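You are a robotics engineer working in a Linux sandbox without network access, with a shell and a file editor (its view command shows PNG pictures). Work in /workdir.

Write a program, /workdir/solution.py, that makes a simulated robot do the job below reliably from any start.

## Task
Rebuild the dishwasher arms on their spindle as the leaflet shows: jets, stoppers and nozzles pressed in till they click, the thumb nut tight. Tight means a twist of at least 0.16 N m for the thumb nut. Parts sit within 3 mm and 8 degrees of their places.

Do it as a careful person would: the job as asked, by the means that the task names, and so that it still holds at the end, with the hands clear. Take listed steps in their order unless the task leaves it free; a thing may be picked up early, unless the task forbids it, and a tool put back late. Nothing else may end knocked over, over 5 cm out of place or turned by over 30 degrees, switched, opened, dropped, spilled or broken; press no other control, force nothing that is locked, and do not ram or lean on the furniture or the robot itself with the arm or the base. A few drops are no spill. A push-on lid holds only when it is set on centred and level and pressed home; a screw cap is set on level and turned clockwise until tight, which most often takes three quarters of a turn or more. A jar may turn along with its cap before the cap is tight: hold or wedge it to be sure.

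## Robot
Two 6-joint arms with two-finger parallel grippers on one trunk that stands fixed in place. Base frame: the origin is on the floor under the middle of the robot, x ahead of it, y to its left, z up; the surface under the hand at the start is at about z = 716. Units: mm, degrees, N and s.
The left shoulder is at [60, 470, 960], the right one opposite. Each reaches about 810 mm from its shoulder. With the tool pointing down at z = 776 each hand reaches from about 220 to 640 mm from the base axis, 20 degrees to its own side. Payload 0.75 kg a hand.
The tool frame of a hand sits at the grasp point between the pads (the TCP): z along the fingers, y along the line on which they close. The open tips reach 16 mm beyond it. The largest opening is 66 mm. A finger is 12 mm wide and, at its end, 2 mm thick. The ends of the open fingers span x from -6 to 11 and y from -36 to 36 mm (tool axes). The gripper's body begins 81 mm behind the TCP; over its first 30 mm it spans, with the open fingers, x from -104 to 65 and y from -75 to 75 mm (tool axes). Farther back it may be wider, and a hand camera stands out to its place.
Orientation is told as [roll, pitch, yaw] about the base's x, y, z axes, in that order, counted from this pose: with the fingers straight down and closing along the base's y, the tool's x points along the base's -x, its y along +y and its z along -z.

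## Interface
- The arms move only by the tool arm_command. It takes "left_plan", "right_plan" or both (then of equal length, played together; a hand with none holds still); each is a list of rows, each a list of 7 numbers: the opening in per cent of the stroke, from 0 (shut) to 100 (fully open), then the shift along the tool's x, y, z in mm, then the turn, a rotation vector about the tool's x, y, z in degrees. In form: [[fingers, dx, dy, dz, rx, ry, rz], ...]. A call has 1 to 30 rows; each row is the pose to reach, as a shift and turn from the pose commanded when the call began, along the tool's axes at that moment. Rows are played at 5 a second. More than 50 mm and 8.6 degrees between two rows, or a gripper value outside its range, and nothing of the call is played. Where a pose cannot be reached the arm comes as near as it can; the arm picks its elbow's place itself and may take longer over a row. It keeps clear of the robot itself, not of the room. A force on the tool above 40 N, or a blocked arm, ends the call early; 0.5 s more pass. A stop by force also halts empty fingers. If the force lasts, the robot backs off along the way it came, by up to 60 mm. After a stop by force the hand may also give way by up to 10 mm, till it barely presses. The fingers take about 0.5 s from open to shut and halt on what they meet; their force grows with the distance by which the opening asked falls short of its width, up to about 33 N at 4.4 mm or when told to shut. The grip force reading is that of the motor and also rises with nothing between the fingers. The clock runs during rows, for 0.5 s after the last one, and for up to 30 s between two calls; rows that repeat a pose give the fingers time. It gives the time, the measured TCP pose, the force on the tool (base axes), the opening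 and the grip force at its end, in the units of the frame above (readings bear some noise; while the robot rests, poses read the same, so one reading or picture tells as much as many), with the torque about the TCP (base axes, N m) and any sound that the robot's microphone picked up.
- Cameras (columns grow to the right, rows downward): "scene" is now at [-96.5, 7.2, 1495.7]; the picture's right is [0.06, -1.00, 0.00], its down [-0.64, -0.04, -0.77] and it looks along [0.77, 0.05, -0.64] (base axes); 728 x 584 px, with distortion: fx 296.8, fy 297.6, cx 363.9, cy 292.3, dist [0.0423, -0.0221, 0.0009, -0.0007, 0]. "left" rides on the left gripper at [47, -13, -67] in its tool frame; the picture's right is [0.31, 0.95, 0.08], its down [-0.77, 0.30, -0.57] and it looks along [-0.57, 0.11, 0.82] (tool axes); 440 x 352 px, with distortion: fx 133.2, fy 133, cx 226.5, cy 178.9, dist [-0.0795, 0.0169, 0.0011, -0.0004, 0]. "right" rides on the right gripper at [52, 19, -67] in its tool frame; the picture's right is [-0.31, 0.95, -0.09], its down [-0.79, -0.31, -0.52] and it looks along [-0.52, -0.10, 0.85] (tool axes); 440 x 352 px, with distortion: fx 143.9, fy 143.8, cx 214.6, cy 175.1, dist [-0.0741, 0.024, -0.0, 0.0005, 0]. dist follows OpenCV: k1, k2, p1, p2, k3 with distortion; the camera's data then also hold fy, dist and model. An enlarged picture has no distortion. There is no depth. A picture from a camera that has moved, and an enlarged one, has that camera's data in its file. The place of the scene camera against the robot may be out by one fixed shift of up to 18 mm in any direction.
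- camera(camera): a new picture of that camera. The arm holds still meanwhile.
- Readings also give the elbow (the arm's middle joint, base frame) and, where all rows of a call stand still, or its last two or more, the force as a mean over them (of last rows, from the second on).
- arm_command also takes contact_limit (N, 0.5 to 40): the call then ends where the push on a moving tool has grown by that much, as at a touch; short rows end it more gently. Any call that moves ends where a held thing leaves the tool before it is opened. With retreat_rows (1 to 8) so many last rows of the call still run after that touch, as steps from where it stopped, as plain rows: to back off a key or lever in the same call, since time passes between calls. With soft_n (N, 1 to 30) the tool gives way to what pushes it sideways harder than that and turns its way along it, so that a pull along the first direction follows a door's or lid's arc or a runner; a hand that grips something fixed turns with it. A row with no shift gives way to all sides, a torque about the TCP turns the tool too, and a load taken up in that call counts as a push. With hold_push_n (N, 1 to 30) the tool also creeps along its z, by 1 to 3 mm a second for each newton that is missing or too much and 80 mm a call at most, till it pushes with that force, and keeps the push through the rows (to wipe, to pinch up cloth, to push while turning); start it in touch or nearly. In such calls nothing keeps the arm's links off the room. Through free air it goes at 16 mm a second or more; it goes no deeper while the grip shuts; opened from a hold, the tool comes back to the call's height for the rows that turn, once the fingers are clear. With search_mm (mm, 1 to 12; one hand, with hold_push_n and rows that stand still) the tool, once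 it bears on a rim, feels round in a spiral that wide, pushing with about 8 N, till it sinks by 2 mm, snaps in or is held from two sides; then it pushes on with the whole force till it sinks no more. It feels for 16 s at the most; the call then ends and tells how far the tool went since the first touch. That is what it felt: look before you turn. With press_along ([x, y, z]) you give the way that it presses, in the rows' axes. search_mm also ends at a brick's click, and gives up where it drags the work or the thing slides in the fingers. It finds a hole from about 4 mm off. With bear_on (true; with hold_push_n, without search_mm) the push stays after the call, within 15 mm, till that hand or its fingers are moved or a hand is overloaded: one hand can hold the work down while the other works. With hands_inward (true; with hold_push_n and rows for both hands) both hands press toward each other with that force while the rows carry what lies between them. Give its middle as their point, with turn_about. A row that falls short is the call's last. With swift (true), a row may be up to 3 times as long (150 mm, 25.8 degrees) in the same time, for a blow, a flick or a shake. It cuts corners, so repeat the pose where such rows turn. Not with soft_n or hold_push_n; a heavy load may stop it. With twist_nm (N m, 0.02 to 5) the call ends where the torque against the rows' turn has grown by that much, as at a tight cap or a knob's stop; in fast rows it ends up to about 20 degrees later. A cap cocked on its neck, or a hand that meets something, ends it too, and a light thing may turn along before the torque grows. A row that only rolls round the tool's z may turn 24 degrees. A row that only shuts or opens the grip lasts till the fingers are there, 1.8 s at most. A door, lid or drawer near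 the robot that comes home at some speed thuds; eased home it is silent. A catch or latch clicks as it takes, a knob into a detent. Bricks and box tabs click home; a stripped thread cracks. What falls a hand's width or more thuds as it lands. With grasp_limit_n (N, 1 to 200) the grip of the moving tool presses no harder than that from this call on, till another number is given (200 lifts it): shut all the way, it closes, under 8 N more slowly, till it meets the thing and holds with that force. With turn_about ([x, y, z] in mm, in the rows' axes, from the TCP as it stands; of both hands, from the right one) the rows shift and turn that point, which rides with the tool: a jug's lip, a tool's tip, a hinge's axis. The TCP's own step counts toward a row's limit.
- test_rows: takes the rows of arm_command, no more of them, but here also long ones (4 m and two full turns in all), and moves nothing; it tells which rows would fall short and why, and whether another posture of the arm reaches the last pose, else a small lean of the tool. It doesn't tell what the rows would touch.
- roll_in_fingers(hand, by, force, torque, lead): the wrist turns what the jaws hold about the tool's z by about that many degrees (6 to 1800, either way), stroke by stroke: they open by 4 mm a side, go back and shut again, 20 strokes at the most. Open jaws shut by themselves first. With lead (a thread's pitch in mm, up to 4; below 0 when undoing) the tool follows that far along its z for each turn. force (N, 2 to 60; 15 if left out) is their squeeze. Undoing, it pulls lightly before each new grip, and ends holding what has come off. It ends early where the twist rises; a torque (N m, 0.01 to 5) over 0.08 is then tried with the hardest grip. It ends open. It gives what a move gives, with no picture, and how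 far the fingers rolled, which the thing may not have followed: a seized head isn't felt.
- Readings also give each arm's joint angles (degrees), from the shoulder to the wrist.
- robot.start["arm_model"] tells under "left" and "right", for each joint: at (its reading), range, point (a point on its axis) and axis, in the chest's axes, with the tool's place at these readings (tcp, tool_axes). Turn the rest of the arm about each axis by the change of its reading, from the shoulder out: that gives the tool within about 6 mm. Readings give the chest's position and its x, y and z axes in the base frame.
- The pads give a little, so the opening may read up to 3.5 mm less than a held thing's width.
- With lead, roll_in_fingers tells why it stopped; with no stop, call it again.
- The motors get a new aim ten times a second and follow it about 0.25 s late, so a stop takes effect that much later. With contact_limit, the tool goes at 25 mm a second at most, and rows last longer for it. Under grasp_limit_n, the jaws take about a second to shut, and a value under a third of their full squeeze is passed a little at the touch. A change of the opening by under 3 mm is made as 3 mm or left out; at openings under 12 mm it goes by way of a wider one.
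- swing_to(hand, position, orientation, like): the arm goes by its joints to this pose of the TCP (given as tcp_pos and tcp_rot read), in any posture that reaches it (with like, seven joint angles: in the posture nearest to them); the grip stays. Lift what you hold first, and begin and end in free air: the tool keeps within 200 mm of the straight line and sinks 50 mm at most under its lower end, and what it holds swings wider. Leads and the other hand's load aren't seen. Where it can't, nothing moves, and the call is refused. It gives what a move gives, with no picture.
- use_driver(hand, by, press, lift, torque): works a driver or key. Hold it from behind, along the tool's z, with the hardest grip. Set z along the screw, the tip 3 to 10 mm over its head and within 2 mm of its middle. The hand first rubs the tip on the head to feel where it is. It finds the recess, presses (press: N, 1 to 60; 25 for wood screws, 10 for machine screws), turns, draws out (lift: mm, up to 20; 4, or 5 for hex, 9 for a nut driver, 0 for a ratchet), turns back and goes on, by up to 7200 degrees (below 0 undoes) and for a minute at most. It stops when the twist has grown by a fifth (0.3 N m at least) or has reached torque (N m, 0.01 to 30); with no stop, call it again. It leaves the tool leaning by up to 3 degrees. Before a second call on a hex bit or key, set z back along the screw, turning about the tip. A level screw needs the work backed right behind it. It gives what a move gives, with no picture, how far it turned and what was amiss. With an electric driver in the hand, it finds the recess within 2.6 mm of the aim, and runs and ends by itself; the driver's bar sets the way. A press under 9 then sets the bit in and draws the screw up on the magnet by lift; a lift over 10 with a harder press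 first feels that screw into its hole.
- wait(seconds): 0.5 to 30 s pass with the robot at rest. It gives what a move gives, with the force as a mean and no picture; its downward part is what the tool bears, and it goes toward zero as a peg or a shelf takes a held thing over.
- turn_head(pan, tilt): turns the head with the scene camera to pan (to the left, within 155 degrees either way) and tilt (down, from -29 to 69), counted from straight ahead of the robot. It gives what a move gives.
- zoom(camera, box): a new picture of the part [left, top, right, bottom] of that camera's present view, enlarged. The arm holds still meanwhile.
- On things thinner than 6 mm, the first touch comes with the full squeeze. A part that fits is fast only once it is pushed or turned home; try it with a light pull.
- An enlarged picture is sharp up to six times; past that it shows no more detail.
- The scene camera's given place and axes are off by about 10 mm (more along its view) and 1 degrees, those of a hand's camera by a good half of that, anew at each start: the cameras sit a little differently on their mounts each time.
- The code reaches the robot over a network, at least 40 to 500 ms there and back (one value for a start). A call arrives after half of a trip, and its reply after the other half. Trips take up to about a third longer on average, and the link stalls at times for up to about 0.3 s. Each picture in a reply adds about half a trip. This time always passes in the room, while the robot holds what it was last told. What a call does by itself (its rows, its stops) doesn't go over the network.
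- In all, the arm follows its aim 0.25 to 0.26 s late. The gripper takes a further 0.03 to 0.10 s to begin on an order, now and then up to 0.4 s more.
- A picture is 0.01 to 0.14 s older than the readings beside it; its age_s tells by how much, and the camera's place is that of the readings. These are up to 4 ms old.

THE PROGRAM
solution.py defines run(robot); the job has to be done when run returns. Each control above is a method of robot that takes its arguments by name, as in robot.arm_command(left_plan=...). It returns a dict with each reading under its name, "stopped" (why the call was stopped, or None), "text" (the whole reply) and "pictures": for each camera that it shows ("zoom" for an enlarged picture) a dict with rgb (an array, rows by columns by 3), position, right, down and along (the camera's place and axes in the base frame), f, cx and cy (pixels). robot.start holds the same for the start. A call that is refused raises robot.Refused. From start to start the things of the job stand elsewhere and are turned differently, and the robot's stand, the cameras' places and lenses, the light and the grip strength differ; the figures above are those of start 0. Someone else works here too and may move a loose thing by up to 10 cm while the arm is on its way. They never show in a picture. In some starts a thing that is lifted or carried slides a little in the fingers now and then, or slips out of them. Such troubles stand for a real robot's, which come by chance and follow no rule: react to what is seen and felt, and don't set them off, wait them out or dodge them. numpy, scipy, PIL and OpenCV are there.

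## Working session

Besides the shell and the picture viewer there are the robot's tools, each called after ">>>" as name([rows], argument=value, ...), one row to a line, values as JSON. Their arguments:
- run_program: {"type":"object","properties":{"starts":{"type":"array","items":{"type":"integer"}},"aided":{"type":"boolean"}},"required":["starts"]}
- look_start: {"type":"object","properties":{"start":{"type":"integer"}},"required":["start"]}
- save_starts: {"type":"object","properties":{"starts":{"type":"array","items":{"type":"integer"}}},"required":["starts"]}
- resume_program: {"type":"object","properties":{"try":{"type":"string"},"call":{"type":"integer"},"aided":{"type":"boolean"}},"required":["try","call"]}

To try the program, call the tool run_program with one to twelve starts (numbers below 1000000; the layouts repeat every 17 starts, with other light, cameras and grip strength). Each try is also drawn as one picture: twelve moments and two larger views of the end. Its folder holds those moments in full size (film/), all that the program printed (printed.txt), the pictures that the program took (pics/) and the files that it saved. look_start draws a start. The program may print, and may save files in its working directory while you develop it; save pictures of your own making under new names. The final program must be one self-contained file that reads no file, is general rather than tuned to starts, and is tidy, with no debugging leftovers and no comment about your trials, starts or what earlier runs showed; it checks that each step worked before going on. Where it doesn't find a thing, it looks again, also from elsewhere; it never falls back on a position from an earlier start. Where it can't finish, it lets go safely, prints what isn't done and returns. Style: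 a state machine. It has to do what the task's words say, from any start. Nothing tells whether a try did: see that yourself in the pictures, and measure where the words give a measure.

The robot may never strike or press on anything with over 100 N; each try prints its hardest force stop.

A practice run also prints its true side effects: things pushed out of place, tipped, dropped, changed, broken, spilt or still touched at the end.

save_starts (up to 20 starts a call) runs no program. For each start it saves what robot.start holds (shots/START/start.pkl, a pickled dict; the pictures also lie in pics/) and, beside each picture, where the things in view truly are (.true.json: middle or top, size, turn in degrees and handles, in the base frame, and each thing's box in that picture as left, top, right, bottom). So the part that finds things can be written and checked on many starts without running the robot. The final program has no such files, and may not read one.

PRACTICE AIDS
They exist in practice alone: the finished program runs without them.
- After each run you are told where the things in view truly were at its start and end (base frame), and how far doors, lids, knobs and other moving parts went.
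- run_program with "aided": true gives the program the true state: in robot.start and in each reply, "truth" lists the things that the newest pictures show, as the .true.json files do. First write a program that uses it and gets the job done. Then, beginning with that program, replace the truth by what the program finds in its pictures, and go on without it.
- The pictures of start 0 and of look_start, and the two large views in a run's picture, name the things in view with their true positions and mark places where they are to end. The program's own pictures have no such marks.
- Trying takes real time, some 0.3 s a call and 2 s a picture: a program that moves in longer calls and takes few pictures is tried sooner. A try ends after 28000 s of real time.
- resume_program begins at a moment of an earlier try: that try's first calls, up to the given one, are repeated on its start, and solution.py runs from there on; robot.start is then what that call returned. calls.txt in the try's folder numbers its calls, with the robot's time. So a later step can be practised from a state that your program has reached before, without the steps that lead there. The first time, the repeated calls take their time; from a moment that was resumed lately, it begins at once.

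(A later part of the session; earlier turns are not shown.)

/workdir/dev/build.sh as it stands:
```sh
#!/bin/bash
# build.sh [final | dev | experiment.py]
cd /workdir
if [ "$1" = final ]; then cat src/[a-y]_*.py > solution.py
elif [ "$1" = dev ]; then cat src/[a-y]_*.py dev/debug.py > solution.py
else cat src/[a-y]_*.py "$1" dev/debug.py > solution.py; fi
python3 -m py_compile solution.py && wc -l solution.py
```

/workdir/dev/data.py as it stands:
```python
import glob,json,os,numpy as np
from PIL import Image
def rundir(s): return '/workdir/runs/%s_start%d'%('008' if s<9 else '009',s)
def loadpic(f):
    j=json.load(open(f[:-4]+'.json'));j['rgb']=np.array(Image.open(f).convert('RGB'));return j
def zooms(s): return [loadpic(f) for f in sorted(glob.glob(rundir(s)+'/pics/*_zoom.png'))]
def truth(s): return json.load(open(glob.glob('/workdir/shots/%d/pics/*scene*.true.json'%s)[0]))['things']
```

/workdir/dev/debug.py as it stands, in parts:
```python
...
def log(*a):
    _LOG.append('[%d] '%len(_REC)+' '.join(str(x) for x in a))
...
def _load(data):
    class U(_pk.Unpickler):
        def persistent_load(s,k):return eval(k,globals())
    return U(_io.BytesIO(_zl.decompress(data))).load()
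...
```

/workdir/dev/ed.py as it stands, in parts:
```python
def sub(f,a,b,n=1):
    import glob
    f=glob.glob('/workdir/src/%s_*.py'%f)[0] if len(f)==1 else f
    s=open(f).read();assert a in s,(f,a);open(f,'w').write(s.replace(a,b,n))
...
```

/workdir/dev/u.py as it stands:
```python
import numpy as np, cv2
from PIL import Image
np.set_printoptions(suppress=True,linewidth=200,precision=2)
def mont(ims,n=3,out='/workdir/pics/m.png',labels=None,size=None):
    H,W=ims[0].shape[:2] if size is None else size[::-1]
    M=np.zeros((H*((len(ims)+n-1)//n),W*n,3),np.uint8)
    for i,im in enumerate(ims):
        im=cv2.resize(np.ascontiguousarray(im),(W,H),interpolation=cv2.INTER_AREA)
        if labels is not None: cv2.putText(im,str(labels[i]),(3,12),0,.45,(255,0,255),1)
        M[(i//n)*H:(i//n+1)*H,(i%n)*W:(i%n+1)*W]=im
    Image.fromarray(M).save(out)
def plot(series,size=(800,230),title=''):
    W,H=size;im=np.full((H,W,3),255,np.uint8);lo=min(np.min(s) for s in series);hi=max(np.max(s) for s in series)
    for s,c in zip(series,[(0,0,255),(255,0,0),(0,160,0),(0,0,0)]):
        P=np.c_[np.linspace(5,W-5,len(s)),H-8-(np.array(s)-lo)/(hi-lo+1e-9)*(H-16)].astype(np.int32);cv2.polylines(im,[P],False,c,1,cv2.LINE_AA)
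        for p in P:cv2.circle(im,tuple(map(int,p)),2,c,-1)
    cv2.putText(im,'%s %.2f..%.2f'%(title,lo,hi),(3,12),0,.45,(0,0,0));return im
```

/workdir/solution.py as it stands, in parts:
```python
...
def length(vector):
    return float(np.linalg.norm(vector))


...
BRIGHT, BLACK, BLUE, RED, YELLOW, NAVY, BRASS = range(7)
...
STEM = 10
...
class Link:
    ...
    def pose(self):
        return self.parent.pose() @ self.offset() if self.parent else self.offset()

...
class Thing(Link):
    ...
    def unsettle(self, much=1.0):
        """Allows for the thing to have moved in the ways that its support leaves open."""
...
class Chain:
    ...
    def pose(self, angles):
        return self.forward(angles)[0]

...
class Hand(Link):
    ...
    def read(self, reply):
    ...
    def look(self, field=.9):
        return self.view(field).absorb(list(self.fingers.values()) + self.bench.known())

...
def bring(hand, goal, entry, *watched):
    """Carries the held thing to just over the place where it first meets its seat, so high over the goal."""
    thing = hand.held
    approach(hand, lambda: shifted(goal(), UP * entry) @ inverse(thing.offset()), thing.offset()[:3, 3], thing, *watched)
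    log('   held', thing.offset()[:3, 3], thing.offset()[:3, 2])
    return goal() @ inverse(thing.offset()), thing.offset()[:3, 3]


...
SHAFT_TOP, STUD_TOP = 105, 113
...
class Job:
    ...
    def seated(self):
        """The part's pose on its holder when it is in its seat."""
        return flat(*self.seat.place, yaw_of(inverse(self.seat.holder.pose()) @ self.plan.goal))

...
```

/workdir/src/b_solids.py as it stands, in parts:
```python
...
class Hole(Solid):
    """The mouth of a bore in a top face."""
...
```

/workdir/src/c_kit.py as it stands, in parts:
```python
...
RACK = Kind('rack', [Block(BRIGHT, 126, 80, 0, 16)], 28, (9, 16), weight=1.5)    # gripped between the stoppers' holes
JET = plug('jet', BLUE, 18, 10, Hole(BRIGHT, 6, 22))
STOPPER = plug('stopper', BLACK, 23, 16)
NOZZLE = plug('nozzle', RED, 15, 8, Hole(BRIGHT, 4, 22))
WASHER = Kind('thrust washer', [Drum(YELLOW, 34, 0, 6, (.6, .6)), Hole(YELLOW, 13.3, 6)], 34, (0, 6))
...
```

```bash
cd /workdir && cat dev/debug.py dev/variant.py dev/resume.sh dev/sm dev/lg dev/tr.py dev/replay.py dev/pre1.py dev/ed.py dev/pic.py dev/crop.py; ls runs | tail -20; nproc
```

```text
# ================= development only
import pickle as _pk, traceback as _tb, time as _time, io as _io, base64 as _b64, zlib as _zl
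np.set_printoptions(suppress=True,linewidth=200,precision=2)
_T0=_time.time();_LOG=[];_REC=[];_SNAP={};_SPY=[None]
def log(*a):
    _LOG.append('[%d] '%len(_REC)+' '.join(str(x) for x in a))
def _state(hand):
    r=_REC[-1][2];p=apply(hand.reading,UP*20)
    T=sorted([t for t in r.get('truth',[]) if t['size'][2]==22 and length((t['centre']-p)[:2])<125],key=lambda t:length((t['centre']-p)[:2]))
    if len(T)<2:return ''
    S=np.array([t['centre']+[t['tilt'],t['yaw']] for t in T],float)
    return np.r_[S[:,2]-S[:,2].min(),S[0,3],S[0,4],heading(S[1:,:2].mean(0)-S[0,:2])/DEG].astype(int)
def _strip(r):
    r=dict(r);r['pictures']={k:{a:b for a,b in v.items() if a!='rgb'} for k,v in (r.get('pictures') or {}).items()};return r
class _Spy:
    def __init__(s,robot): s._r=robot;s.start=robot.start;s.Refused=robot.Refused;_SPY[0]=s
    def __getattr__(s,n):
        def f(**kw):
            try:r=getattr(s._r,n)(**kw)
            except s.Refused as e:
                _REC.append((n,kw,str(e)));log('REFUSED',n,e);raise
            _REC.append((n,kw,_strip(r)))
            if n not in('zoom','camera','test_rows'):
                h=kw.get('hand') or ('left' if 'left_plan' in kw else 'right');rows=kw.get(h+'_plan')
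                extra={k:v for k,v in r.items() if not any(w in k for w in('truth','allow','mean','tcp_','wrist_f','ft_t','gripper_','joint ang','elbow','chest','head pan','text','pictures','stopped','time_s'))}
                log(n[:4],h[0],len(rows) if rows else '',np.round(rows[-1][:4]).astype(int) if rows else '',{k:np.round(np.array(v,float),2).tolist() for k,v in kw.items() if 'plan' not in k and k not in('hand','like')} or '','->',r.get(h+'_tcp_pos'),'F',np.round(r.get(h+'_wrist_force')).astype(int),'w',r.get(h+'_gripper_width'),r.get('stopped') or '',extra or '')
            return r
        return f
_absorb=View.absorb
def _abs(self,things,*a,**k):
    before=self.camera.pose();sc=_absorb(self,things,*a,**k)
    if sc:log('   see',' '.join('%s:%d'%(t.kind.name.split()[0][:4],100*v) for t,v in sc.items()),'cam',(gap(self.camera.pose(),before)/MM_AND_DEGREES).round(1))
    if '_HOOK' in globals():_HOOK(self,sc)
    return sc
View.absorb=_abs
def _dump(job):
    names={id(v):k for k,v in globals().items() if isinstance(v,Kind) or (isinstance(v,type) and k in('Job','Bench','Hand','Link','Thing','Belief','Chain','Seat','Plan','State','Worker'))}
    names.update({id(v):'FINGERS[%d]'%k for k,v in FINGERS.items()});names[id(_SPY[0])]='_SPY[0]'
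    class P(_pk.Pickler):
        def persistent_id(s,o):
            if isinstance(o,np.ndarray) and o.dtype==np.uint8 and o.ndim==3:return 'np.zeros(%r,np.uint8)'%(o.shape,)
            return names.get(id(o))
    f=_io.BytesIO();P(f).dump(job);return _zl.compress(f.getvalue())
def _load(data):
    class U(_pk.Unpickler):
        def persistent_load(s,k):return eval(k,globals())
    return U(_io.BytesIO(_zl.decompress(data))).load()
def _wrap(name):
    g=getattr(Job,name)
    def f(self):
        log('STATE',name,next((r['time_s'] for _,_,r in _REC[::-1] if not isinstance(r,str) and 'time_s' in r),0),'real',int(_time.time()-_T0))
        if '_HOOK' not in globals():_SNAP[len(_REC)]=_SNAP.get(len(_REC)) or _dump(self)
        return g(self)
    setattr(Job,name,f)
for _s in State:
    if hasattr(Job,_s.name.lower()):_wrap(_s.name.lower())
def _trouble(self,*a):
    Exception.__init__(self,*a);log('TROUBLE',*a)
Trouble.__init__=_trouble
_run=run
def run(robot):
    try:
        spy=_Spy(robot)
        if '_RESUME' in globals():
            job=_load(_b64.b64decode(_RESUME));globals().get('_experiment',Job.run)(job)
        else:_run(spy)
    except Exception:
        log(_tb.format_exc());print(_tb.format_exc()[-260:])
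    if '_HOOK' not in globals():
        open('log.txt','w').write('\n'.join(_LOG)+'\n');_pk.dump((robot.start,_REC),open('rec.pkl','wb'));_pk.dump(_SNAP,open('snap.pkl','wb'))
import pickle,sys
# variant.py "{start:'kinds to skip'}"
V=eval(sys.argv[1]);T={tuple(pickle.load(open('/workdir/shots/%d/start.pkl'%s,'rb'))['left_tcp_pos']):v for s,v in V.items()}
print('''
_init=Job.__init__
def _init2(self,robot):
    _init(self,robot)
    for p,v in %r.items():
        if length(np.array(p)-robot.start['left_tcp_pos'])<.6:
            self.seats=[s for s in self.seats if s.kind.name not in v.split(',')];log('RES variant',v)
Job.__init__=_init2
'''%T)
#!/bin/bash
# resume.sh RUNDIR N [experiment.py]: dev build that goes on from snapshot N
cd /workdir; dev/build.sh ${3:-dev}
python3 -c "
import pickle,base64
print('_RESUME=%r'%base64.b64encode(pickle.load(open('runs/$1/snap.pkl','rb'))[$2]))" >> solution.py
ls -la solution.py
#!/bin/bash
# sm RUNPREFIX [pattern]
for d in /workdir/runs/$1*; do basename $d; grep "${2:-RES\|TROUBLE\|Error\|heard\|PLAN\|RELAY}" $d/log.txt | sed 's/  */ /g;s/\. / /g;s/\[ /[/g;s/\.0 / /g;s/RES //;s/\(\.[0-9]\)[0-9]*/\1/g;s/(the readings are.*//;s/; the commanded.*//;s/, / /g;s/arm_ //' | cut -c1-${W:-200}; done
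#!/bin/bash
# lg RUN FROM TO [grep -v pattern]
awk -v a=$2 -v b=$3 '/^\[/{n=substr($1,2)+0} n>=a&&n<=b&&/^\[/' /workdir/runs/$1/log.txt | grep -v "${4:-NOTHING}" | sed 's/  */ /g;s/\[ /[/g;s/ \]/]/g;s/, / /g;s/fing:[0-9]* //g;s/arm_ //' | cut -c1-${W:-170}
import pickle,sys
run,a,b=sys.argv[1],int(sys.argv[2]),int(sys.argv[3]);cond=sys.argv[4] if len(sys.argv)>4 else "h==22 and y<-100"
st,rec=pickle.load(open('/workdir/runs/%s/rec.pkl'%run,'rb'));last=None
for i in range(a-1,min(b,len(rec))):
    n,k,r=rec[i]
    if isinstance(r,str):continue
    s=[(t['name'].split()[-1][:1],*map(int,t['centre']),t['tilt'])+((int(t['yaw']),) if t['size'][2]!=22 else ()) for t in r.get('truth',[]) if eval(cond,dict(h=t['size'][2],x=t['centre'][0],y=t['centre'][1],z=t['centre'][2],name=t['name']))]
    if s!=last:print(i+1,n[:3],r.get('heard',''),str(s).replace("'",'').replace(',','')[1:-1])
    last=s
# replay.py rundir [calls to draw...]: runs solution.py against the recorded replies
import os;os.environ['OPENBLAS_NUM_THREADS']='1'
import sys,pickle,glob,json
from u import *
import lib
d=sys.argv[1];d=d if d[0]=='/' else '/workdir/runs/'+d
start,rec=pickle.load(open(d+'/rec.pkl','rb'));want=[int(a) for a in sys.argv[2:]]
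files={n:iter(sorted((f for f in glob.glob(d+'/pics/*_%s.png'%n) if '/000_' not in f),key=lambda f:int(os.path.basename(f).split('_')[0]))) for n in('zoom','scene','left','right')}
class End(BaseException):pass
class Mock:
    class Refused(Exception):pass
    i=0
    def __getattr__(s,n):
        def f(**kw):
            if s.i>=len(rec) or (want and s.i>=max(want)):raise End()
            m,k,r=rec[s.i];s.i+=1
            if m!=n:print('diverged at',s.i,m,n);raise End()
            if isinstance(r,str):raise s.Refused(r)
            for c,p in r['pictures'].items():p['rgb']=np.array(Image.open(next(files[c])).convert('RGB'))
            return r
        return f
m=Mock();m.start=start;ims={}
def hook(view,sc):
    if m.i in want:ims[m.i]=lib.drawv(view)
G={'_HOOK':hook};exec(compile(open(os.environ.get('SOL',d+'/solution.py')).read(),'solution.py','exec'),G)
if os.environ.get('PRE'):exec(open(os.environ['PRE']).read(),G)
try:G['run'](m)
except End:pass
open('/tmp/replay.txt','w').write('\n'.join(G['_LOG'])+'\n')
if ims:n=len(ims);mont(list(ims.values()),min(n,3),labels=list(ims),size=(880,702) if n<3 else (587,468))
import glob,collections,atexit
for _f in 'bce':exec(open(glob.glob('/workdir/src/%s_*.py'%_f)[0]).read())
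_absorb=View.absorb;View.absorb=_abs
_S=collections.defaultdict(list);_H0=_HOOK
def _HOOK(view,sc):
    _H0(view,sc)
    for t,v in sc.items():
        d=length(t.pose()[:3,3]-view.camera.pose()[:3,3])
        if t.kind in(JET,STOPPER,NOZZLE,BUSH,WASHER) and d<150:
            _S[t.kind.name,'score'].append(v);full=t.kind.solids
            for i,s in enumerate(full):
                t.kind.solids=[s];o=view.outline([t])
                if len(o.pixels)>5 and v>.6:
                    e,c=view.nearest_edges(o,3);_S[t.kind.name,'off%d'%i].append((e*c).sum()/(c.sum()+1e-9)*d/view.focal);_S[t.kind.name,'clear%d'%i].append(c.mean())
            t.kind.solids=full
@atexit.register
def _end():
    for k in sorted({k[0] for k in _S}):print(k,len(_S[k,'score']),*['%s %s'%(n,np.percentile(_S[a,n],(2,50) if n=='score' else 50).round(2)) for a,n in sorted(_S) if a==k])
def sub(f,a,b,n=1):
    import glob
    f=glob.glob('/workdir/src/%s_*.py'%f)[0] if len(f)==1 else f
    s=open(f).read();assert a in s,(f,a);open(f,'w').write(s.replace(a,b,n))
def cut(f,a,b,new):
    import glob
    f=glob.glob('/workdir/src/%s_*.py'%f)[0] if len(f)==1 else f
    s=open(f).read();i=s.index(a);j=s.index(b,i) if b else len(s);open(f,'w').write(s[:i]+new+s[j:])
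from lib import *
st,rec,f=recpics('/workdir/runs/'+sys.argv[1]);n=list(map(int,sys.argv[2:]))
mont([np.array(Image.open(f[i]).convert('RGB')) for i in n],min(len(n),3),labels=n,size=(440,352) if len(n)>2 else (660,528))
from lib import *
# crop.py x y half RUN:n ...
x,y,h=map(int,sys.argv[1:4]);ims=[]
for a in sys.argv[4:]:
    d,n=a.split(':');st,rec,f=recpics('/workdir/runs/'+d);im=np.array(Image.open(f[int(n)]).convert('RGB'))[y-h:y+h,x-h:x+h]
    ims.append(cv2.resize((255*(im/255)**.65).astype(np.uint8),(320,320),interpolation=cv2.INTER_CUBIC))
mont(ims,min(len(ims),4),labels=sys.argv[4:])
027_start16
028_start16
029_start1
029_start16
030_start16
031_start16
032_start16
033_start16
034_start16
035_start16
036_start16
037_start16
038_start16
039_start16
040_start0
040_start1
040_start16
040_start3
040_start5
040_start8
2
```

View /workdir/start0/pics/000_scene.png

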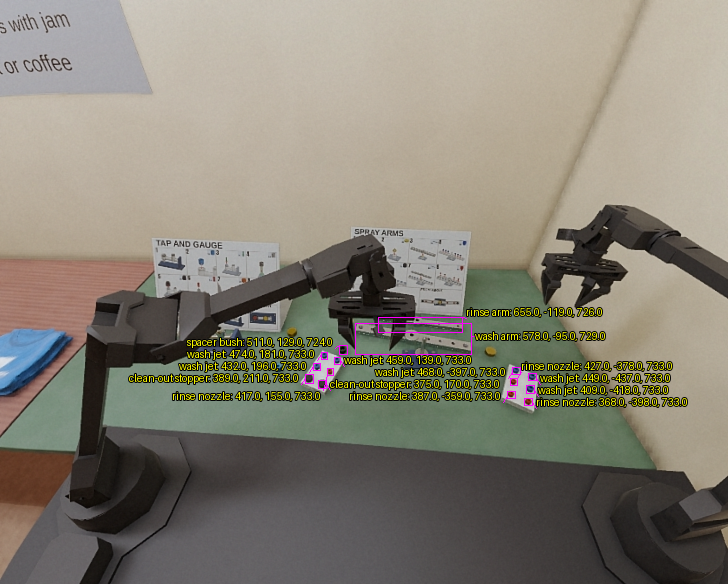

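```bash
cd /workdir && dev/sm 040 | cut -c1-170
```

```text
040_start0
[0] variant jet,stopper,nozzle
[26] PLAN thrust washer (0 0 35) inf None
[26] RELAY 13.4 0.5 left 30 [290 -22.]
[62] PLAN thrust washer (0 0 35) 0.5 ('right' 5)
[112] PLAN wash arm (0 0 41) 27.5 ('right' 50)
[128] TROUBLE the wash arm is not where it was
[138] PLAN wash arm (0 0 41) 27.6 ('right' 45)
[155] TROUBLE the wash arm is not where it was
[166] PLAN wash arm (0 0 41) 25.8 ('right' 40)
[180] TROUBLE the fingers did not get round the wash arm
040_start1
[0] variant jet
[27] PLAN thrust washer (0 0 35) 15.7 ('left' 35)
[27] RELAY 0.2 0.6 left 0 [290 -10.]
[60] PLAN thrust washer (0 0 35) 1.2 ('right' 5)
[112] PLAN wash arm (0 0 41) 16.6 ('right' 30)
[160] PLAN stopper (174 0 10) 0.6 ('right' 5)
[199] r 1 [0 1 0 5] -> [474.6 -267.1 790.6] F [-2 0 14] w 21 {'heard': 'snap'}
[199] pressed 20 [-4.5 -0.6 -9.1] snap
[203] PLAN stopper (-174 0 10) 15.3 ('right' 40)
[203] RELAY 0.4 1.3 right 0 [290 -10.]
[239] PLAN stopper (-174 0 10) 1.3 ('left' 10)
[280] l 1 [0 3 1 7] -> [465.9 76.5 790.3] F [-8 4 18] w 21 {'heard': 'snap'}
[280] pressed 25 [-5.7 -0.3 -10 ] snap
[284] PLAN spacer bush (0 0 67) 13.1 ('left' 35)
[284] RELAY 1.4 1.9 left 10 [290 -8.]
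[318] PLAN spacer bush (0 0 67) 1.9 ('right' 5)
[334] TROUBLE the spacer bush is not where it was
[343] PLAN spacer bush (0 0 67) 2 ('right' 5)
[346] TROUBLE the spacer bush is not where it was
[355] PLAN spacer bush (0 0 67) 2 ('right' 5)
[358] TROUBLE the spacer bush is not where it was
040_start16
[27] PLAN thrust washer (0 0 35) 12.8 ('left' 40)
[27] RELAY 5.4 0.3 left 25 [290 10.]
[63] PLAN thrust washer (0 0 35) 0.3 ('right' 5)
[113] PLAN wash arm (0 0 41) 10.9 ('right' 30)
[147] TROUBLE the wash arm is stuck on the spindle
040_start3
[0] variant jet,stopper,nozzle
[27] PLAN thrust washer (0 0 35) 6.2 ('left' 25)
[27] RELAY 0 0 left 0 [290 18.]
[61] PLAN thrust washer (0 0 35) 0 ('right' 0)
[107] PLAN wash arm (0 0 41) 7.4 ('right' 15)
[146] TROUBLE the wash arm is stuck on the spindle
040_start5
[0] variant jet
[27] PLAN thrust washer (0 0 35) inf None
[27] RELAY 9.9 0 left 30 [290 -10.]
[63] PLAN thrust washer (0 0 35) 0 ('right' 0)
[113] PLAN wash arm (0 0 41) 23.8 ('right' 40)
[127] TROUBLE the fingers did not get round the wash arm
[137] PLAN wash arm (0 0 41) 23.7 ('right' 40)
[186] PLAN stopper (174 0 10) 2.8 ('right' 15)
[231] TROUBLE the stopper does not click
040_start8
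[27] PLAN thrust washer (0 0 35) 18.4 ('right' 40)
[27] RELAY 1.9 0.4 left 15 [290 -18.]
[60] PLAN thrust washer (0 0 35) 0.4 ('right' 5)
[111] PLAN wash arm (0 0 41) 11.4 ('right' 30)
[157] PLAN jet (135 0 10) 0 ('right' 0)
[172] TROUBLE the jet is not where it was
[181] PLAN jet (135 0 10) 0 ('right' 0)
[222] r 1 [0 1 -1 5] -> [484.3 -261.5 798.6] F [-14 -4 21] w 16.4 {'heard': 'snap'}
[222] pressed 25 [-2.5 -0.4 -6 ] snap
[226] PLAN jet (95 0 10) 0.1 ('right' 0)
[241] TROUBLE the jet is not where it was
[250] PLAN jet (95 0 10) 0.2 ('right' 0)
[290] r 1 [0 1 0 5] -> [479.6 -221.2 802.5] F [11 3 20] w 16.6 {'heard': 'snap'}
[290] pressed 20 [-1.5 -1.8 -3.2] snap
[294] PLAN jet (55 0 10) 1.5 ('right' 0)
[309] TROUBLE the jet is not where it was
[318] PLAN jet (55 0 10) 1.7 ('right' 0)
[360] r 1 [0 1 1 6] -> [479.2 -179.6 803.5] F [8 4 27] w 16.4 {'heard': 'snap'}
[360] pressed 30 [1.8 -0.6 -1 ] snap
[364] PLAN jet (-55 0 10) 7.5 ('right' 30)
[364] RELAY 0 1.8 left 0 [290 -20.]
[392] stations [16.5 16.7 16.8] 136
[451] PLAN jet (-55 0 10) 1.4 ('right' 10)
[501] drawn after 14
[522] r 1 [0 4 1 7] -> [475.6 -72.9 806.8] F [18 12 16] w 16.4 {'heard': 'snap'}
[522] pressed 20 [-0.4 -1 -0.2] snap
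[526] PLAN jet (-95 0 10) 2.7 ('right' 15)
[577] drawn after 14
[600] r 1 [0 5 0 7] -> [473.5 -34.8 804.9] F [16 16 12] w 16.4 {'heard': 'snap'}
[600] pressed 10 [-1.8 0.4 -3.1] snap
[604] PLAN jet (-135 0 10) 5.3 ('right' 25)
[650] TROUBLE the jet is not where it was
```

```bash
cd /workdir && python3 - <<'E'
import sys;sys.path.insert(0,'dev')
from ed import *
sub('c',"Hole(BRIGHT, 6, 22)","Hole(BRIGHT, 7, 22)")
sub('c',"Hole(BRIGHT, 4, 22)","Hole(BRIGHT, 4.2, 22)")
E
dev/lg 040_start16 113 147; cat dev/lib.py | head -60
```

```text
[113] see spin:84 wash:99 rins:100 thru:75 cam [0.1 0.1 0.2 -0. -0. 0.]
[113] STATE choose 137.6 real 144
[113] PLAN wash arm (0 0 41) 10.9 ('right' 30)
[113] STATE fetch 137.6 real 145
[114] r 14 [89 -58 -78 -102] -> [569.1 -112.5 938.5] F [-21 -10 -3] w 58.7 
[115] r 6 [89 71 5 105] -> [575.6 -112.9 819.0] F [4 2 4] w 58.7 
[116] r 2 [89 6 6 11] -> [572.9 -114.4 806.4] F [4 1 4] w 58.7 
[117] see spin:54 wash:89 rins:97 thru:76 cam [0.8 0.8 0.2 0. 0.2 0.1]
[117] stage 42 [1.7 -3.3 -2.7]
[118] r 2 [89 4 8 11] -> [562.7 -111.6 789.5] F [8 3 2] w 58.7 
[119] see spin:49 wash:88 rins:97 thru:70 cam [-0.2 0.1 0.1 -0.1 -0. -0.]
[119] stage 28 [-3.4 -1.1 -5.5]
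[120] r 1 [89 4 3 8] -> [562.1 -108.4 786.4] F [4 1 4] w 58.7 
[121] see spin:46 wash:88 rins:96 thru:73 cam [0.1 -0.1 0.1 -0. 0. -0.]
[121] stage 17 [0.2 2. 2.4]
[122] r 1 [89 6 3 7] -> [559.8 -109.4 776.2] F [4 2 5] w 58.7 
[123] see spin:34 wash:86 rins:93 thru:65 cam [-0.1 -0.1 -0. -0. 0.1 -0.]
[123] stage 9 [0. 0.8 0.5]
[124] r 1 [89 4 2 5] -> [558.3 -110.5 770.5] F [4 1 5] w 58.7 
[125] see spin:48 wash:84 rins:93 cam [-0.2 -0.1 0.4 -0. 0. -0.]
[125] stage 3 [-0.2 -0.3 0.9]
[126] r 2 [89 8 1 14] -> [556.8 -110.8 754.1] F [2 0 5] w 58.7 
[126] final [-1.1 -1. 0.8]
[127] r 2 [0 0 0 0] {'grasp_limit_n': 6.0} -> [556.6 -110.2 752.6] F [2 0 3] w 46.7 
[128] r 2 [0 0 0 0] {'grasp_limit_n': 200.0} -> [556.6 -110.2 752.6] F [2 0 4] w 46.7 
[129] see spin:33 wash:79 rins:82 cam [-0.3 0.1 -0. -0.1 -0. -0.1]
[129] held [8.67 -0.25 21.51] [-0.49 0.01 -0.87]
[130] r 6 [0 -36 -10 -51] -> [556.2 -110.2 777.1] F [12 7 -13] w 46.2 
[130] STATE thread 155.8 real 164
[131] r 7 [0 -48 61 -88] -> [496.5 -109.2 902.4] F [0 -1 0] w 46.2 
[132] r 2 [0 6 6 11] -> [489.9 -108.1 889.8] F [6 2 1] w 46.2 
[133] see spin:94 wash:77 thru:82 cam [-0.7 0.1 -0.6 -0.1 -0.1 -0.1]
[133] stage 42 [-1.9 -3.5 -15.9]
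[134] r 1 [0 -3 5 1] -> [483.1 -105.4 877.3] F [15 7 -5] w 46.2 
[135] see spin:96 wash:78 thru:94 cam [-0.2 -0.1 -0.2 0. -0.1 0.]
[135] stage 28 [-3.2 -0.9 -14.7]
[136] r 1 [0 3 3 5] -> [481.0 -104.8 873.1] F [14 8 -4] w 46.2 
[137] see spin:96 wash:79 thru:88 cam [-0.2 -0. -0.3 0. -0. -0.]
[137] stage 17 [-1.2 -0.2 -8.]
[138] r 1 [0 4 2 6] -> [481.1 -104.2 871.1] F [15 8 0] w 46.2 
[139] see spin:97 wash:78 thru:87 cam [-0.1 -0. -0.1 0. -0.1 0.]
[139] stage 9 [1.4 1.1 -1.9]
[140] r 1 [0 4 2 5] -> [481.0 -104.3 871.1] F [14 6 4] w 46.2 
[141] see spin:96 wash:78 thru:90 cam [-0.2 -0.1 -0. 0. -0. -0.]
[141] stage 3 [2.9 1.3 4.1]
[141] held [11.33 0.36 26.6] [-0.5 -0.01 -0.87]
[142] r 1 [0 1 2 0] -> [476.7 -104.9 867.1] F [9 4 -4] w 46.2 
[142] sink 68 [-1.3 0. 67.3] -7.0
[143] r 1 [0 2 0 3] -> [476.1 -105.0 866.1] F [8 4 0] w 46.2 
[143] sink 65 [-1.8 -0.1 66.3] 3.4
[144] r 1 [0 1 0 3] -> [476.7 -104.2 866.2] F [5 3 0] w 46.2 
[144] sink 62 [-1.1 0.8 66.4] 3.7
[145] r 1 [0 2 0 2] -> [477.2 -103.8 866.1] F [4 2 2] w 46.2 
[145] sink 59 [-0.5 1.4 66.3] 5.1
[146] r 1 [0 2 0 2] -> [477.6 -103.5 864.1] F [1 1 3] w 46.2 
[146] sink 56 [-0. 1.7 64.3] 6.4
[147] r 1 [0 2 0 3] -> [477.8 -103.0 863.0] F [-1 0 4] w 46.2 
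[147] sink 53 [0.2 2.3 63.2] 7.2
[147] TROUBLE the wash arm is stuck on the spindle
[147] STATE recover 168.0 real 180
import glob,sys,pickle,time
sys.path.insert(0,'/workdir/dev')
from u import *
from data import *
for _f in sorted(glob.glob('/workdir/src/[a-y]_*.py')): exec(compile(open(_f).read(),_f,'exec'))
def drawv(view,things=None,k=2):
    things=[t for t in view.things if t.found] if things is None else things
    o=view.outline(things);im=cv2.resize(view.rgb.clip(0,255).astype(np.uint8),None,fx=k,fy=k,interpolation=cv2.INTER_CUBIC)
    if len(o.pixels):
        e,c=view.nearest_edges(o,2)
        for p,a,b in zip(o.pixels,e,c): cv2.circle(im,tuple(((p+.5)*k*16-8).astype(int)),14,(0,255,0) if b>.5 and abs(a)<1.2 else (255,0,0),-1,cv2.LINE_AA,4)
    return im
def recpics(d):
    st,rec=pickle.load(open(d+'/rec.pkl','rb'));fs=iter(sorted(glob.glob(d+'/pics/*_zoom.png'),key=lambda f:int(os.path.basename(f).split('_')[0])))
    return st,rec,{i+1:next(fs,None) for i,(n,k,r) in enumerate(rec) if n=='zoom'}
def loadbench(s):
    import __main__
    b,chart=pickle.load(open('/tmp/bench%d.pkl'%s,'rb'));K={k.name:k for k in globals().values() if isinstance(k,Kind)}
    for t in b.things:t.kind=K[t.kind.name.replace('tray','rack')]
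    b.fingers=[];b.hands=[];b.clutter=np.pad(b.clutter,((0,0),(30,0)));b.clutter[:,:65]=0
    b.robot=type('R',(),dict(start=pickle.load(open('/workdir/shots/%d/start.pkl'%s,'rb'))))
    tr={t['name']:np.array(t['centre']) for t in truth(s)};A=[];B=[]
    for t in(b.wash_arm,b.rinse_arm,b.small[0],b.small[1]):A.append(tr[t.kind.name][:2]);B.append(t.pose()[:2,3])
    A,B=np.array(A),np.array(B);a,c=(A-A.mean(0))@[1,1j],(B-B.mean(0))@[1,1j];R=turn(UP*np.angle((c*a.conj()).sum()))
    b.base.put(None,frame(np.r_[B.mean(0)-R[:2,:2]@A.mean(0),-truth(s)[0]['foot_top_z'][0]],R),spread())
    return b,Hand(b,'left'),Hand(b,'right')
```

```bash
cd /workdir && grep -l "search_mm\|hold_push" runs/*/solution.py dev/*.py | tr '\n' ' '; echo; grep -h "search_mm\|hold_push" runs/*/log.txt | cut -c1-330 | head -20; cat dev/jd2.py; cat dev/t12.py | head -30
```

```text
dev/jd.py 
from jd import *
d,a,b=sys.argv[1],int(sys.argv[2]),int(sys.argv[3])
f=lambda v:' '.join('%5.2f'%x for x in v)
for x in jdata(d):
    if a<=x['i']<=b:print(x['i'],'dc',f(x['dc'][:3]),'| dq',f(x['dq'][:5]),'| e',f(x['e'][:5]))
import os;os.environ['OPENBLAS_NUM_THREADS']='1'
from lib import *
ims=[]
for s in range(17):
    b,L,R=loadbench(s);B=inverse(b.base.pose());o=[]
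    for r in b.all_of(RACK):
        T=B@r.pose();g={tuple(t.local[:2,3].round()):t.kind.name[0] for t in b.small if t.parent is r}
        o.append('%s %d %s'%(T[:2,3].round().astype(int),yaw_of(T)/DEG,''.join(g.get((x,y),'-') for x,y,z in RACK_SEATS)))
    T=B@b.spindle.pose();print(s,T[:2,3].round().astype(int),int(yaw_of(T)/DEG),*o,sep=' | ')
    _,c=pickle.load(open('/tmp/bench%d.pkl'%s,'rb'));ims.append(c.rgb.clip(0,255).astype(np.uint8).transpose(1,0,2)[::-1,::-1])
mont([ims[i] for i in(1,2,3,5,8,14)],2,size=(570,330),labels=(1,2,3,5,8,14))
```

```bash
cd /workdir && python3 - <<'E'
import pickle
st,rec=pickle.load(open('runs/040_start16/rec.pkl','rb'))
for i in (129,130):
    n,k,r=rec[i-1];print(n,{a:(b if a!='truth' else '...') for a,b in r.items()})
E
grep -h STATE runs/040_start3/log.txt | tail -3;  grep -h STATE runs/040_start5/log.txt | tail -4; cat dev/jd.py
```

```text
zoom {'stopped': None, 'text': '1.41 times; it has an f, cx and cy of its own', '1.41 times; it has an f, cx and cy of its own': '', 'truth': '...', 'pictures': {'zoom': {'position': array([ 538.3, -187.8,  779.4]), 'right': array([-0.9266,  0.3672,  0.0803]), 'down': array([0.2343, 0.3971, 0.8873]), 'along': array([ 0.294 ,  0.8411, -0.454 ]), 'f': 207.6, 'cx': 204.4, 'cy': 192.1, 'age_s': 0.034}}}
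arm_command {'stopped': None, 'text': "time_s: 155.8\nleft_tcp_pos: [320.6, 471.3, 1036.8]\nleft_tcp_rot: [0.1, -1.2, 1.6]\nleft_wrist_force: [-0.7, -0.8, 6.6]\nleft_ft_torque: [-0.06, 0.37, 0.06]\nleft_gripper_width: 45.1\nleft_gripper_force: 0.0\nleft_joint angles: [-0.2, -19.2, 0.0, 114.3, -0.1, 83.8, 1.4]\nleft_elbow: [16.8, 469.9, 1263.0]\nright_tcp_pos: [556.2, -110.2, 777.1]\nright_tcp_rot: [-2.3, -31.2, 85.0]\nright_wrist_force: [12.3, 6.6, -13.0]\nright_ft_torque: [0.05, -0.32, -0.16]\nright_gripper_width: 46.2\nright_gripper_force: 31.3\nright_joint angles: [28.2, 54.2, 0.0, 63.5, 33.9, 47.3, -76.3]\nright_elbow: [305.0, -338.0, 1086.8]\nright joints allow a turn about the tool's z of: [250.0, -100.0]\nchest position: [-0.0, 0.1, 960.0]\nchest axes: [[1.0, 0.0, -0.0001], [0.0, 1.0, 0.0], [0.0001, 0.0, 1.0]]\nhead pan, tilt: [-12.0, 52.0]", 'time_s': 155.8, 'left_tcp_pos': [320.6, 471.3, 1036.8], 'left_tcp_rot': [0.1, -1.2, 1.6], 'left_wrist_force': [-0.7, -0.8, 6.6], 'left_ft_torque': [-0.06, 0.37, 0.06], 'left_gripper_width': 45.1, 'left_gripper_force': 0.0, 'left_joint angles': [-0.2, -19.2, 0.0, 114.3, -0.1, 83.8, 1.4], 'left_elbow': [16.8, 469.9, 1263.0], 'right_tcp_pos': [556.2, -110.2, 777.1], 'right_tcp_rot': [-2.3, -31.2, 85.0], 'right_wrist_force': [12.3, 6.6, -13.0], 'right_ft_torque': [0.05, -0.32, -0.16], 'right_gripper_width': 46.2, 'right_gripper_force': 31.3, 'right_joint angles': [28.2, 54.2, 0.0, 63.5, 33.9, 47.3, -76.3], 'right_elbow': [305.0, -338.0, 1086.8], "right joints allow a turn about the tool's z of": [250.0, -100.0], 'chest position': [-0.0, 0.1, 960.0], 'chest axes': [[1.0, 0.0, -0.0001], [0.0, 1.0, 0.0], [0.0001, 0.0, 1.0]], 'head pan, tilt': [-12.0, 52.0], 'truth': '...', 'pictures': {}}
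[107] STATE fetch 155.9 real 164
[125] STATE thread 182.0 real 188
[146] STATE recover 211.3 real 226
[186] STATE choose 237.6 real 248
[186] STATE fetch 237.6 real 248
[206] STATE press 261.6 real 273
[231] STATE recover 284.5 real 302
from lib import *
def rd(r,h):return frame(r[h+'_tcp_pos'],Rotation.from_euler('xyz',r[h+'_tcp_rot'],degrees=True).as_matrix()@FINGERS_DOWN)
def jdata(d):
    st,rec=pickle.load(open('/workdir/runs/'+d+'/rec.pkl','rb'));out=[];aim={};prev={}
    ch={h:Chain(st['arm_model'][h],st['chest position']) for h in('left','right')}
    for i,(n,k,r) in enumerate(rec):
        if isinstance(r,str):continue
        if n=='swing_to':
            h=k['hand'];aim[h]=frame(k['position'],Rotation.from_euler('xyz',k['orientation'],degrees=True).as_matrix()@FINGERS_DOWN);prev[h]=ch[h].angles(rd(r,h))
        if n=='arm_command':
            h='left' if 'left_plan' in k else 'right'
            if h not in aim:continue
            if r['stopped'] or 'hold_push_n' in k:del aim[h];continue
            rows=np.array(k[h+'_plan']);a0=aim[h];aim[h]=a0@frame(rows[-1,1:4],turn(rows[-1,4:]*DEG))
            c=ch[h];q=c.angles(rd(r,h));qc=c.angles(aim[h]);_,pl,ax=c.forward(q)
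            J=np.c_[np.cross(ax,pl[-1]-pl[:-1])/1000,ax];tau=J@np.r_[r[h+'_wrist_force'],r[h+'_ft_torque']]
            out.append(dict(i=i+1,h=h,q=q/DEG,e=(qc-q)/DEG,dq=(q-prev[h])/DEG,dc=(qc-c.angles(a0))/DEG,tau=tau,g=c.error_terms(q)[1]+USUAL_TORQUES,n=len(rows),w=r[h+'_gripper_width'],F=np.array(r[h+'_wrist_force'])));prev[h]=q
    return out
def scat(x,y,c=None,size=(440,290),title=''):
    W,H=size;im=np.full((H,W,3),255,np.uint8);X=lambda v:(v-x.min())/np.ptp(x)*(W-16)+8;Y=lambda v:H-8-(v-y.min())/np.ptp(y)*(H-26)
    cv2.line(im,(0,int(Y(0))),(W,int(Y(0))),(190,)*3);cv2.line(im,(int(X(0)),0),(int(X(0)),H),(190,)*3);cv2.rectangle(im,(0,0),(W-1,H-1),(0,0,0))
    for i,(a,b) in enumerate(zip(X(x),Y(y))):cv2.circle(im,(int(a),int(b)),2,[(0,0,255),(255,0,0),(0,160,0),(0,0,0),(200,0,200),(0,180,200)][0 if c is None else int(c[i])],-1)
    cv2.putText(im,'%s x %.2f..%.2f y %.2f..%.2f'%(title,x.min(),x.max(),y.min(),y.max()),(3,12),0,.45,(0,0,0));return im
if __name__=='__main__':
    D=[[x for x in jdata(d) if x['h']=='right'] for d in('011_start1','011_start2')];c=np.concatenate([[i]*len(d) for i,d in enumerate(D)]);D=sum(D,[])
    A=lambda k:np.array([x[k] for x in D]);ims=[]
    for j in range(6):ims.append(scat(np.clip(A('dq')[:,j],-3,3),A('e')[:,j],c,title='e vs dq %d'%j))
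    for j in range(6):ims.append(scat(A('tau')[:,j],A('e')[:,j],c,title='e vs tau %d'%j))
    mont(ims,3)
```

```bash
cd /workdir && cat > dev/resume.sh <<'E'
#!/bin/bash
# resume.sh (dev|experiment.py) RUN:N ...: dev build that goes on from any of these snapshots
cd /workdir; dev/build.sh $1; shift
python3 - "$@" >> solution.py <<'P'
import pickle,base64,sys
out={}
for a in sys.argv[1:]:
    d,n=a.split(':');n=int(n);st,rec=pickle.load(open('runs/%s/rec.pkl'%d,'rb'));r=rec[n-1][2]
    key=tuple(r['right_tcp_pos']) if 'right_tcp_pos' in r else tuple(map(float,r['pictures']['zoom']['position']))
    out[key]=base64.b64encode(pickle.load(open('runs/%s/snap.pkl'%d,'rb'))[n])
print('_RESUME=%r'%out)
P
ls -la solution.py
E
python3 - <<'E'
import sys;sys.path.insert(0,'dev')
from ed import *
sub('dev/debug.py',"job=_load(_b64.b64decode(_RESUME));","r=robot.start;ks=[np.array(k) for k in(r.get('right_tcp_pos'),(r.get('pictures') or {}).get('zoom',{}).get('position')) if k is not None]\n            job=_load(_b64.b64decode(_RESUME[min(_RESUME,key=lambda k:min(length(q-k) for q in ks))]));")
E
cat > dev/x18.py <<'E'
def _experiment(job):
    hand,holder,local=job.plan.hand,job.seat.holder,job.seated()
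    plug=holder is not job.bench.spindle
    target,point=bring(hand,lambda:holder.pose()@local,STEM if plug else STUD_TOP-local[2,3],*[holder]*plug)
    def rep(tag,r=None):
        hand.held.unsettle(1);holder.unsettle(5 if plug else .01);hand.look()
        log('RES',tag,(hand.held.pose()[:3,3]-(holder.pose()@local)[:3,3]).round(1),hand.held.pose()[:3,2],r and r['time_s'],r and r['stopped'],r and [l for l in r['text'].split('\n') if not l.startswith(('left','right','chest','head','time'))])
    rep('over')
    for k in range(3):
        down=(-hand.pose()[2,:3]).tolist()
        r=hand.read(job.robot.arm_command(**{hand.name+'_plan':[[0,0,0,0,0,0,0]]*10},hold_push_n=25 if plug else 5,search_mm=4,press_along=down))
        rep('search',r)
        if r.get('heard'):break
E
dev/resume.sh dev/x18.py 040_start16:130 040_start3:125 040_start5:206
```

```text
1811 solution.py
-rw-r--r-- 1 agent agent 1505919 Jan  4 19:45 solution.py
```

>>> resume_program(try="040_start16", call=130, aided=true)

```text
start 16: the program ran to its end; ended at 213 s after 18 calls; force stops 0; side effects: arm wash is still touched; picture: runs/041_start16/film.png
truly, at the start (base frame, mm): thrust washer middle [630.0, 163.0, 729.0], turned -107.0 degrees; wash arm middle [556.0, -108.0, 739.0], turned -87.0 degrees; spacer bush middle [522.0, 267.0, 734.0], turned -75.0 degrees; rinse arm middle [607.0, -57.0, 736.0], turned -89.0 degrees; wash jet middle [360.0, 196.0, 743.0], turned 104.0 degrees; wash jet middle [390.0, -333.0, 743.0], turned 129.0 degrees; wash jet middle [364.0, -390.0, 743.0], turned 3.0 degrees; wash jet middle [343.0, 156.0, 743.0], turned -109.0 degrees; wash jet middle [443.0, 162.0, 743.0], turned 9.0 degrees; wash jet middle [406.0, -374.0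, 743.0], turned 95.0 degrees; clean-out stopper middle [432.0, -317.0, 743.0], turned -134.0 degrees; clean-out stopper middle [448.0, -358.0, 743.0], turned -44.0 degrees; rinse nozzle middle [348.0, -349.0, 743.0], turned 106.0 degrees; rinse nozzle middle [402.0, 179.0, 743.0], turned -152.0 degrees; rinse nozzle middle [385.0, 138.0, 743.0], turned -132.0 degrees; rinse nozzle middle [426.0, 121.0, 743.0], turned -32.0 degrees
truly, at the end (base frame, mm): thrust washer middle [475.0, -102.0, 764.0], turned -168.0 degrees; wash arm middle [475.0, -102.0, 780.0], turned -95.0 degrees; spacer bush middle [522.0, 267.0, 734.0], turned -75.0 degrees; rinse arm middle [607.0, -57.0, 736.0], turned -89.0 degrees; wash jet middle [360.0, 196.0, 743.0], turned 104.0 degrees; wash jet middle [390.0, -333.0, 743.0], turned 129.0 degrees; wash jet middle [364.0, -390.0, 743.0], turned 3.0 degrees; wash jet middle [343.0, 156.0, 743.0], turned -109.0 degrees; wash jet middle [443.0, 162.0, 743.0], turned 9.0 degrees; wash jet middle [406.0, -374.0, 743.0], turned 95.0 degrees; clean-out stopper middle [432.0, -317.0, 743.0], turned -134.0 degrees; clean-out stopper middle [448.0, -358.0, 743.0], turned -44.0 degrees; rinse nozzle middle [348.0, -349.0, 743.0], turned 106.0 degrees; rinse nozzle middle [402.0, 179.0, 743.0], turned -152.0 degrees; rinse nozzle middle [385.0, 138.0, 743.0], turned -132.0 degrees; rinse nozzle middle [426.0, 121.0, 743.0], turned -32.0 degrees
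```

>>> resume_program(try="040_start5", call=206, aided=true)

```text
start 5: the program ran to its end; ended at 278 s after 14 calls; force stops 0; side effects: arm plug2 is still touched; picture: runs/042_start5/film.png
truly, at the start (base frame, mm): thrust washer middle [601.0, 76.0, 725.0], turned -73.0 degrees; wash arm middle [614.0, -158.0, 735.0], turned -86.0 degrees; spacer bush middle [580.0, -470.0, 730.0], turned -95.0 degrees; rinse arm middle [550.0, -150.0, 732.0], turned -83.0 degrees; wash jet middle [294.0, -455.0, 739.0], turned 38.0 degrees; wash jet middle [382.0, -438.0, 739.0], turned -3.0 degrees; wash jet middle [338.0, -447.0, 739.0], turned -111.0 degrees; wash jet middle [391.0, -481.0, 739.0], turned 2.0 degrees; wash jet middle [348.0, 38.0, 740.0], turned 108.0 degrees; wash jet middle [370.0, 76.0, 739.0], turned 134.0 degrees; clean-out stopper middle [448.0, 30.0, 739.0], turned -2.0 degrees; clean-out stopper middle [425.0, -7.0, 739.0], turned 12.0 degrees; rinse nozzle middle [346.0, -490.0, 739.0], turned 42.0 degrees; rinse nozzle middle [386.0, 16.0, 739.0], turned 109.0 degrees; rinse nozzle middle [409.0, 53.0, 739.0], turned -161.0 degrees; rinse nozzle middle [302.0, -499.0, 739.0], turned -103.0 degrees
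truly, at the end (base frame, mm): thrust washer middle [466.0, -155.0, 760.0], turned -158.0 degrees; wash arm middle [466.0, -156.0, 777.0], turned -92.0 degrees; spacer bush middle [580.0, -470.0, 730.0], turned -95.0 degrees; rinse arm middle [550.0, -150.0, 732.0], turned -83.0 degrees; wash jet middle [294.0, -455.0, 739.0], turned 38.0 degrees; wash jet middle [382.0, -438.0, 739.0], turned -3.0 degrees; wash jet middle [338.0, -447.0, 739.0], turned -111.0 degrees; wash jet middle [391.0, -481.0, 739.0], turned 2.0 degrees; wash jet middle [347.0, 38.0, 740.0], turned 103.0 degrees; wash jet middle [370.0, 76.0, 739.0], turned 133.0 degrees; clean-out stopper middle [446.0, 28.0, 739.0], turned -3.0 degrees; clean-out stopper middle [461.0, -330.0, 776.0], turned 6.0 degrees; rinse nozzle middle [346.0, -490.0, 739.0], turned 42.0 degrees; rinse nozzle middle [385.0, 14.0, 739.0], turned 107.0 degrees; rinse nozzle middle [408.0, 52.0, 739.0], turned -162.0 degrees; rinse nozzle middle [302.0, -499.0, 739.0], turned -103.0 degrees
```

```bash
cd /workdir && W=420 dev/lg 041_start16 0 99 ' see'; W=420 dev/lg 042_start5 0 99 ' see'
```

```text
[1] r 7 [0 -53 61 -94] -> [496.1 -108.6 911.7] F [5 1 2] w 46.2 
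[2] r 2 [0 6 6 11] -> [489.4 -108.1 897.7] F [4 3 0] w 46.2 
[3] stage 42 [-2.4 -3.1 -16.7]
[4] r 1 [0 -3 5 0] -> [483.5 -105.5 886.0] F [15 9 -4] w 46.2 
[5] stage 28 [-2.7 -0.9 -14.7]
[6] r 1 [0 3 3 5] -> [481.4 -106.2 880.0] F [14 9 -4] w 46.2 
[7] stage 17 [-0.7 -1.2 -9.1]
[8] r 1 [0 3 2 6] -> [480.1 -104.5 877.2] F [11 7 -3] w 46.2 
[9] stage 9 [0.4 0.7 -3.9]
[10] r 1 [0 3 2 5] -> [478.1 -104.0 872.5] F [10 6 -2] w 46.2 
[11] stage 3 [-0. 1. -2.4]
[11] held [11.43 0.39 26.49] [-0.5 -0.01 -0.87]
[12] RES over [-0.4 0.9 71.6] [0.03 0.03 1.] None None None
[13] r 10 [0 0 0 0] {'hold_push_n': 5.0 'search_mm': 4.0 'press_along': [0.47 -0.02 0.88]} -> [476.7 -105.0 805.9] F [3 1 3] w 46.2 {'the right tool went since the first touch': [-2.8 -2.3 -57.0]}
[14] RES search [-0.7 1.3 6.2] [0.01 0.01 1.] 177.6 None ['the right tool went since the first touch: [-2.8 -2.3 -57.0]']
[15] r 10 [0 0 0 0] {'hold_push_n': 5.0 'search_mm': 4.0 'press_along': [0.49 -0.0 0.87]} -> [477.9 -106.5 799.2] F [10 12 4] w 46.2 {'the right tool went since the first touch': [0.5 -1.1 -0.6]}
[16] RES search [0.4 1.1 0.2] [0. -0.01 1.] 195.5 None ['the right tool went since the first touch: [0.5 -1.1 -0.6]']
[17] r 10 [0 0 0 0] {'hold_push_n': 5.0 'search_mm': 4.0 'press_along': [0.51 0.0 0.86]} -> [477.0 -105.6 798.1] F [-3 -6 11] w 46.2 {'the right tool went since the first touch': [-0.8 1.0 -0.9]}
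[18] RES search [-0.3 2. 0.2] [-0. 0. 1.] 212.9 None ['the right tool went since the first touch: [-0.8 1.0 -0.9]']
[1] r 13 [0 86 -322 -58] -> [470.5 -333.9 870.7] F [4 1 7] w 21.1 
[2] r 2 [0 7 4 11] -> [465.3 -334.2 857.7] F [4 0 7] w 21.1 
[3] stage 42 [-0.3 -0.3 3.2]
[4] r 2 [0 7 4 16] -> [461.1 -332.6 840.2] F [3 0 6] w 21.1 
[5] stage 28 [-0.3 -0.4 -0.7]
[6] r 2 [0 5 3 10] -> [458.5 -330.7 829.7] F [4 0 6] w 21.1 
[7] stage 17 [1.2 0.1 0.1]
[8] r 1 [0 4 2 7] -> [455.0 -330.0 821.6] F [2 -1 5] w 21.1 
[9] stage 9 [-0.2 0.4 -0.7]
[10] r 1 [0 2 1 5] -> [453.7 -329.6 816.0] F [4 2 6] w 21.1 
[11] stage 3 [0.3 -0.1 -0.2]
[11] held [5.78 -0.44 29.33] [-0.19 0.03 -0.98]
[12] RES over [1. -0.2 12.6] [-0.01 0. 1.] None None None
[13] r 10 [0 0 0 0] {'hold_push_n': 25.0 'search_mm': 4.0 'press_along': [0.19 -0.02 0.98]} -> [461.2 -330.5 793.5] F [0 0 2] w 21.4 stopped in row 10 (right hand): it sank and bears again or is held from two sides; the commanded pose is now the measured one {'the right tool went since the first touch': [5.9 -1.1 -1.7] 'heard': 'snap'}
[14] RES search [3.1 -0.1 -2.8] [-0.05 -0. 1.] 277.9 stopped in row 10 (right hand): it sank and bears again or is held from two sides; the commanded pose is now the measured one ['the right tool went since the first touch: [5.9 -1.1 -1.7]' 'heard: snap' 'stopped in row 10 (right hand): it sank and bears again or is held from two sides; the commanded pose is now the measured one']
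```

```bash
cd /workdir && for s in 1 3 5 8 16; do echo $s; awk '/PLAN wash arm/{f=1} /PLAN (jet|stop)/{f=0} f&&/held|stage 42|final/' runs/040_start$s/log.txt | sed 's/  */ /g'; done; cd dev; python3 replay.py 040_start16 129 133 141
```

```text
1
[116] stage 42 [ 1.7 -2.8 -2.9]
[125] final [-1.7 0.5 0. ]
[128] held [ 8.27 -0.22 21.26] [-0.49 0.01 -0.87]
[133] stage 42 [-0. -2.8 -4.7]
[141] held [ 8.56 0.08 20.61] [-0.49 0.01 -0.87]
3
[112] stage 42 [ 1.9 -0.9 -2.7]
[121] final [-3.7 -0.8 -2.9]
[124] held [-0.66 0.15 20.48] [ 0.25 -0.01 -0.97]
[131] stage 42 [-0.6 -2.3 -6.6]
[139] held [-0.42 1.21 20.12] [ 0.25 -0.08 -0.96]
5
[118] stage 42 [ 0.4 1.5 -0.8]
[127] final [-4.1 -1.3 -3. ]
[142] stage 42 [ 0.4 -2.2 -2. ]
[151] final [-1.9 -0.1 -1.2]
[154] held [-10.46 0.08 26.06] [ 0.64 -0.01 -0.77]
[159] stage 42 [ 0.7 -0.1 -4. ]
[167] held [-10.47 0.08 27.03] [ 0.62 -0.02 -0.78]
8
[115] stage 42 [2.7 0.1 1.7]
[124] final [-1.2 -0.3 -1. ]
[127] held [10.64 -0.03 23.52] [-0.5 0.01 -0.87]
[131] stage 42 [-0.7 -1.8 -5. ]
[139] held [ 9.66 0.25 23.88] [-0.49 0. -0.87]
16
[117] stage 42 [ 1.7 -3.3 -2.7]
[126] final [-1.1 -1. 0.8]
[129] held [ 8.67 -0.25 21.51] [-0.49 0.01 -0.87]
[133] stage 42 [ -1.9 -3.5 -15.9]
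[141] held [11.33 0.36 26.6 ] [-0.5 -0.01 -0.87]
```

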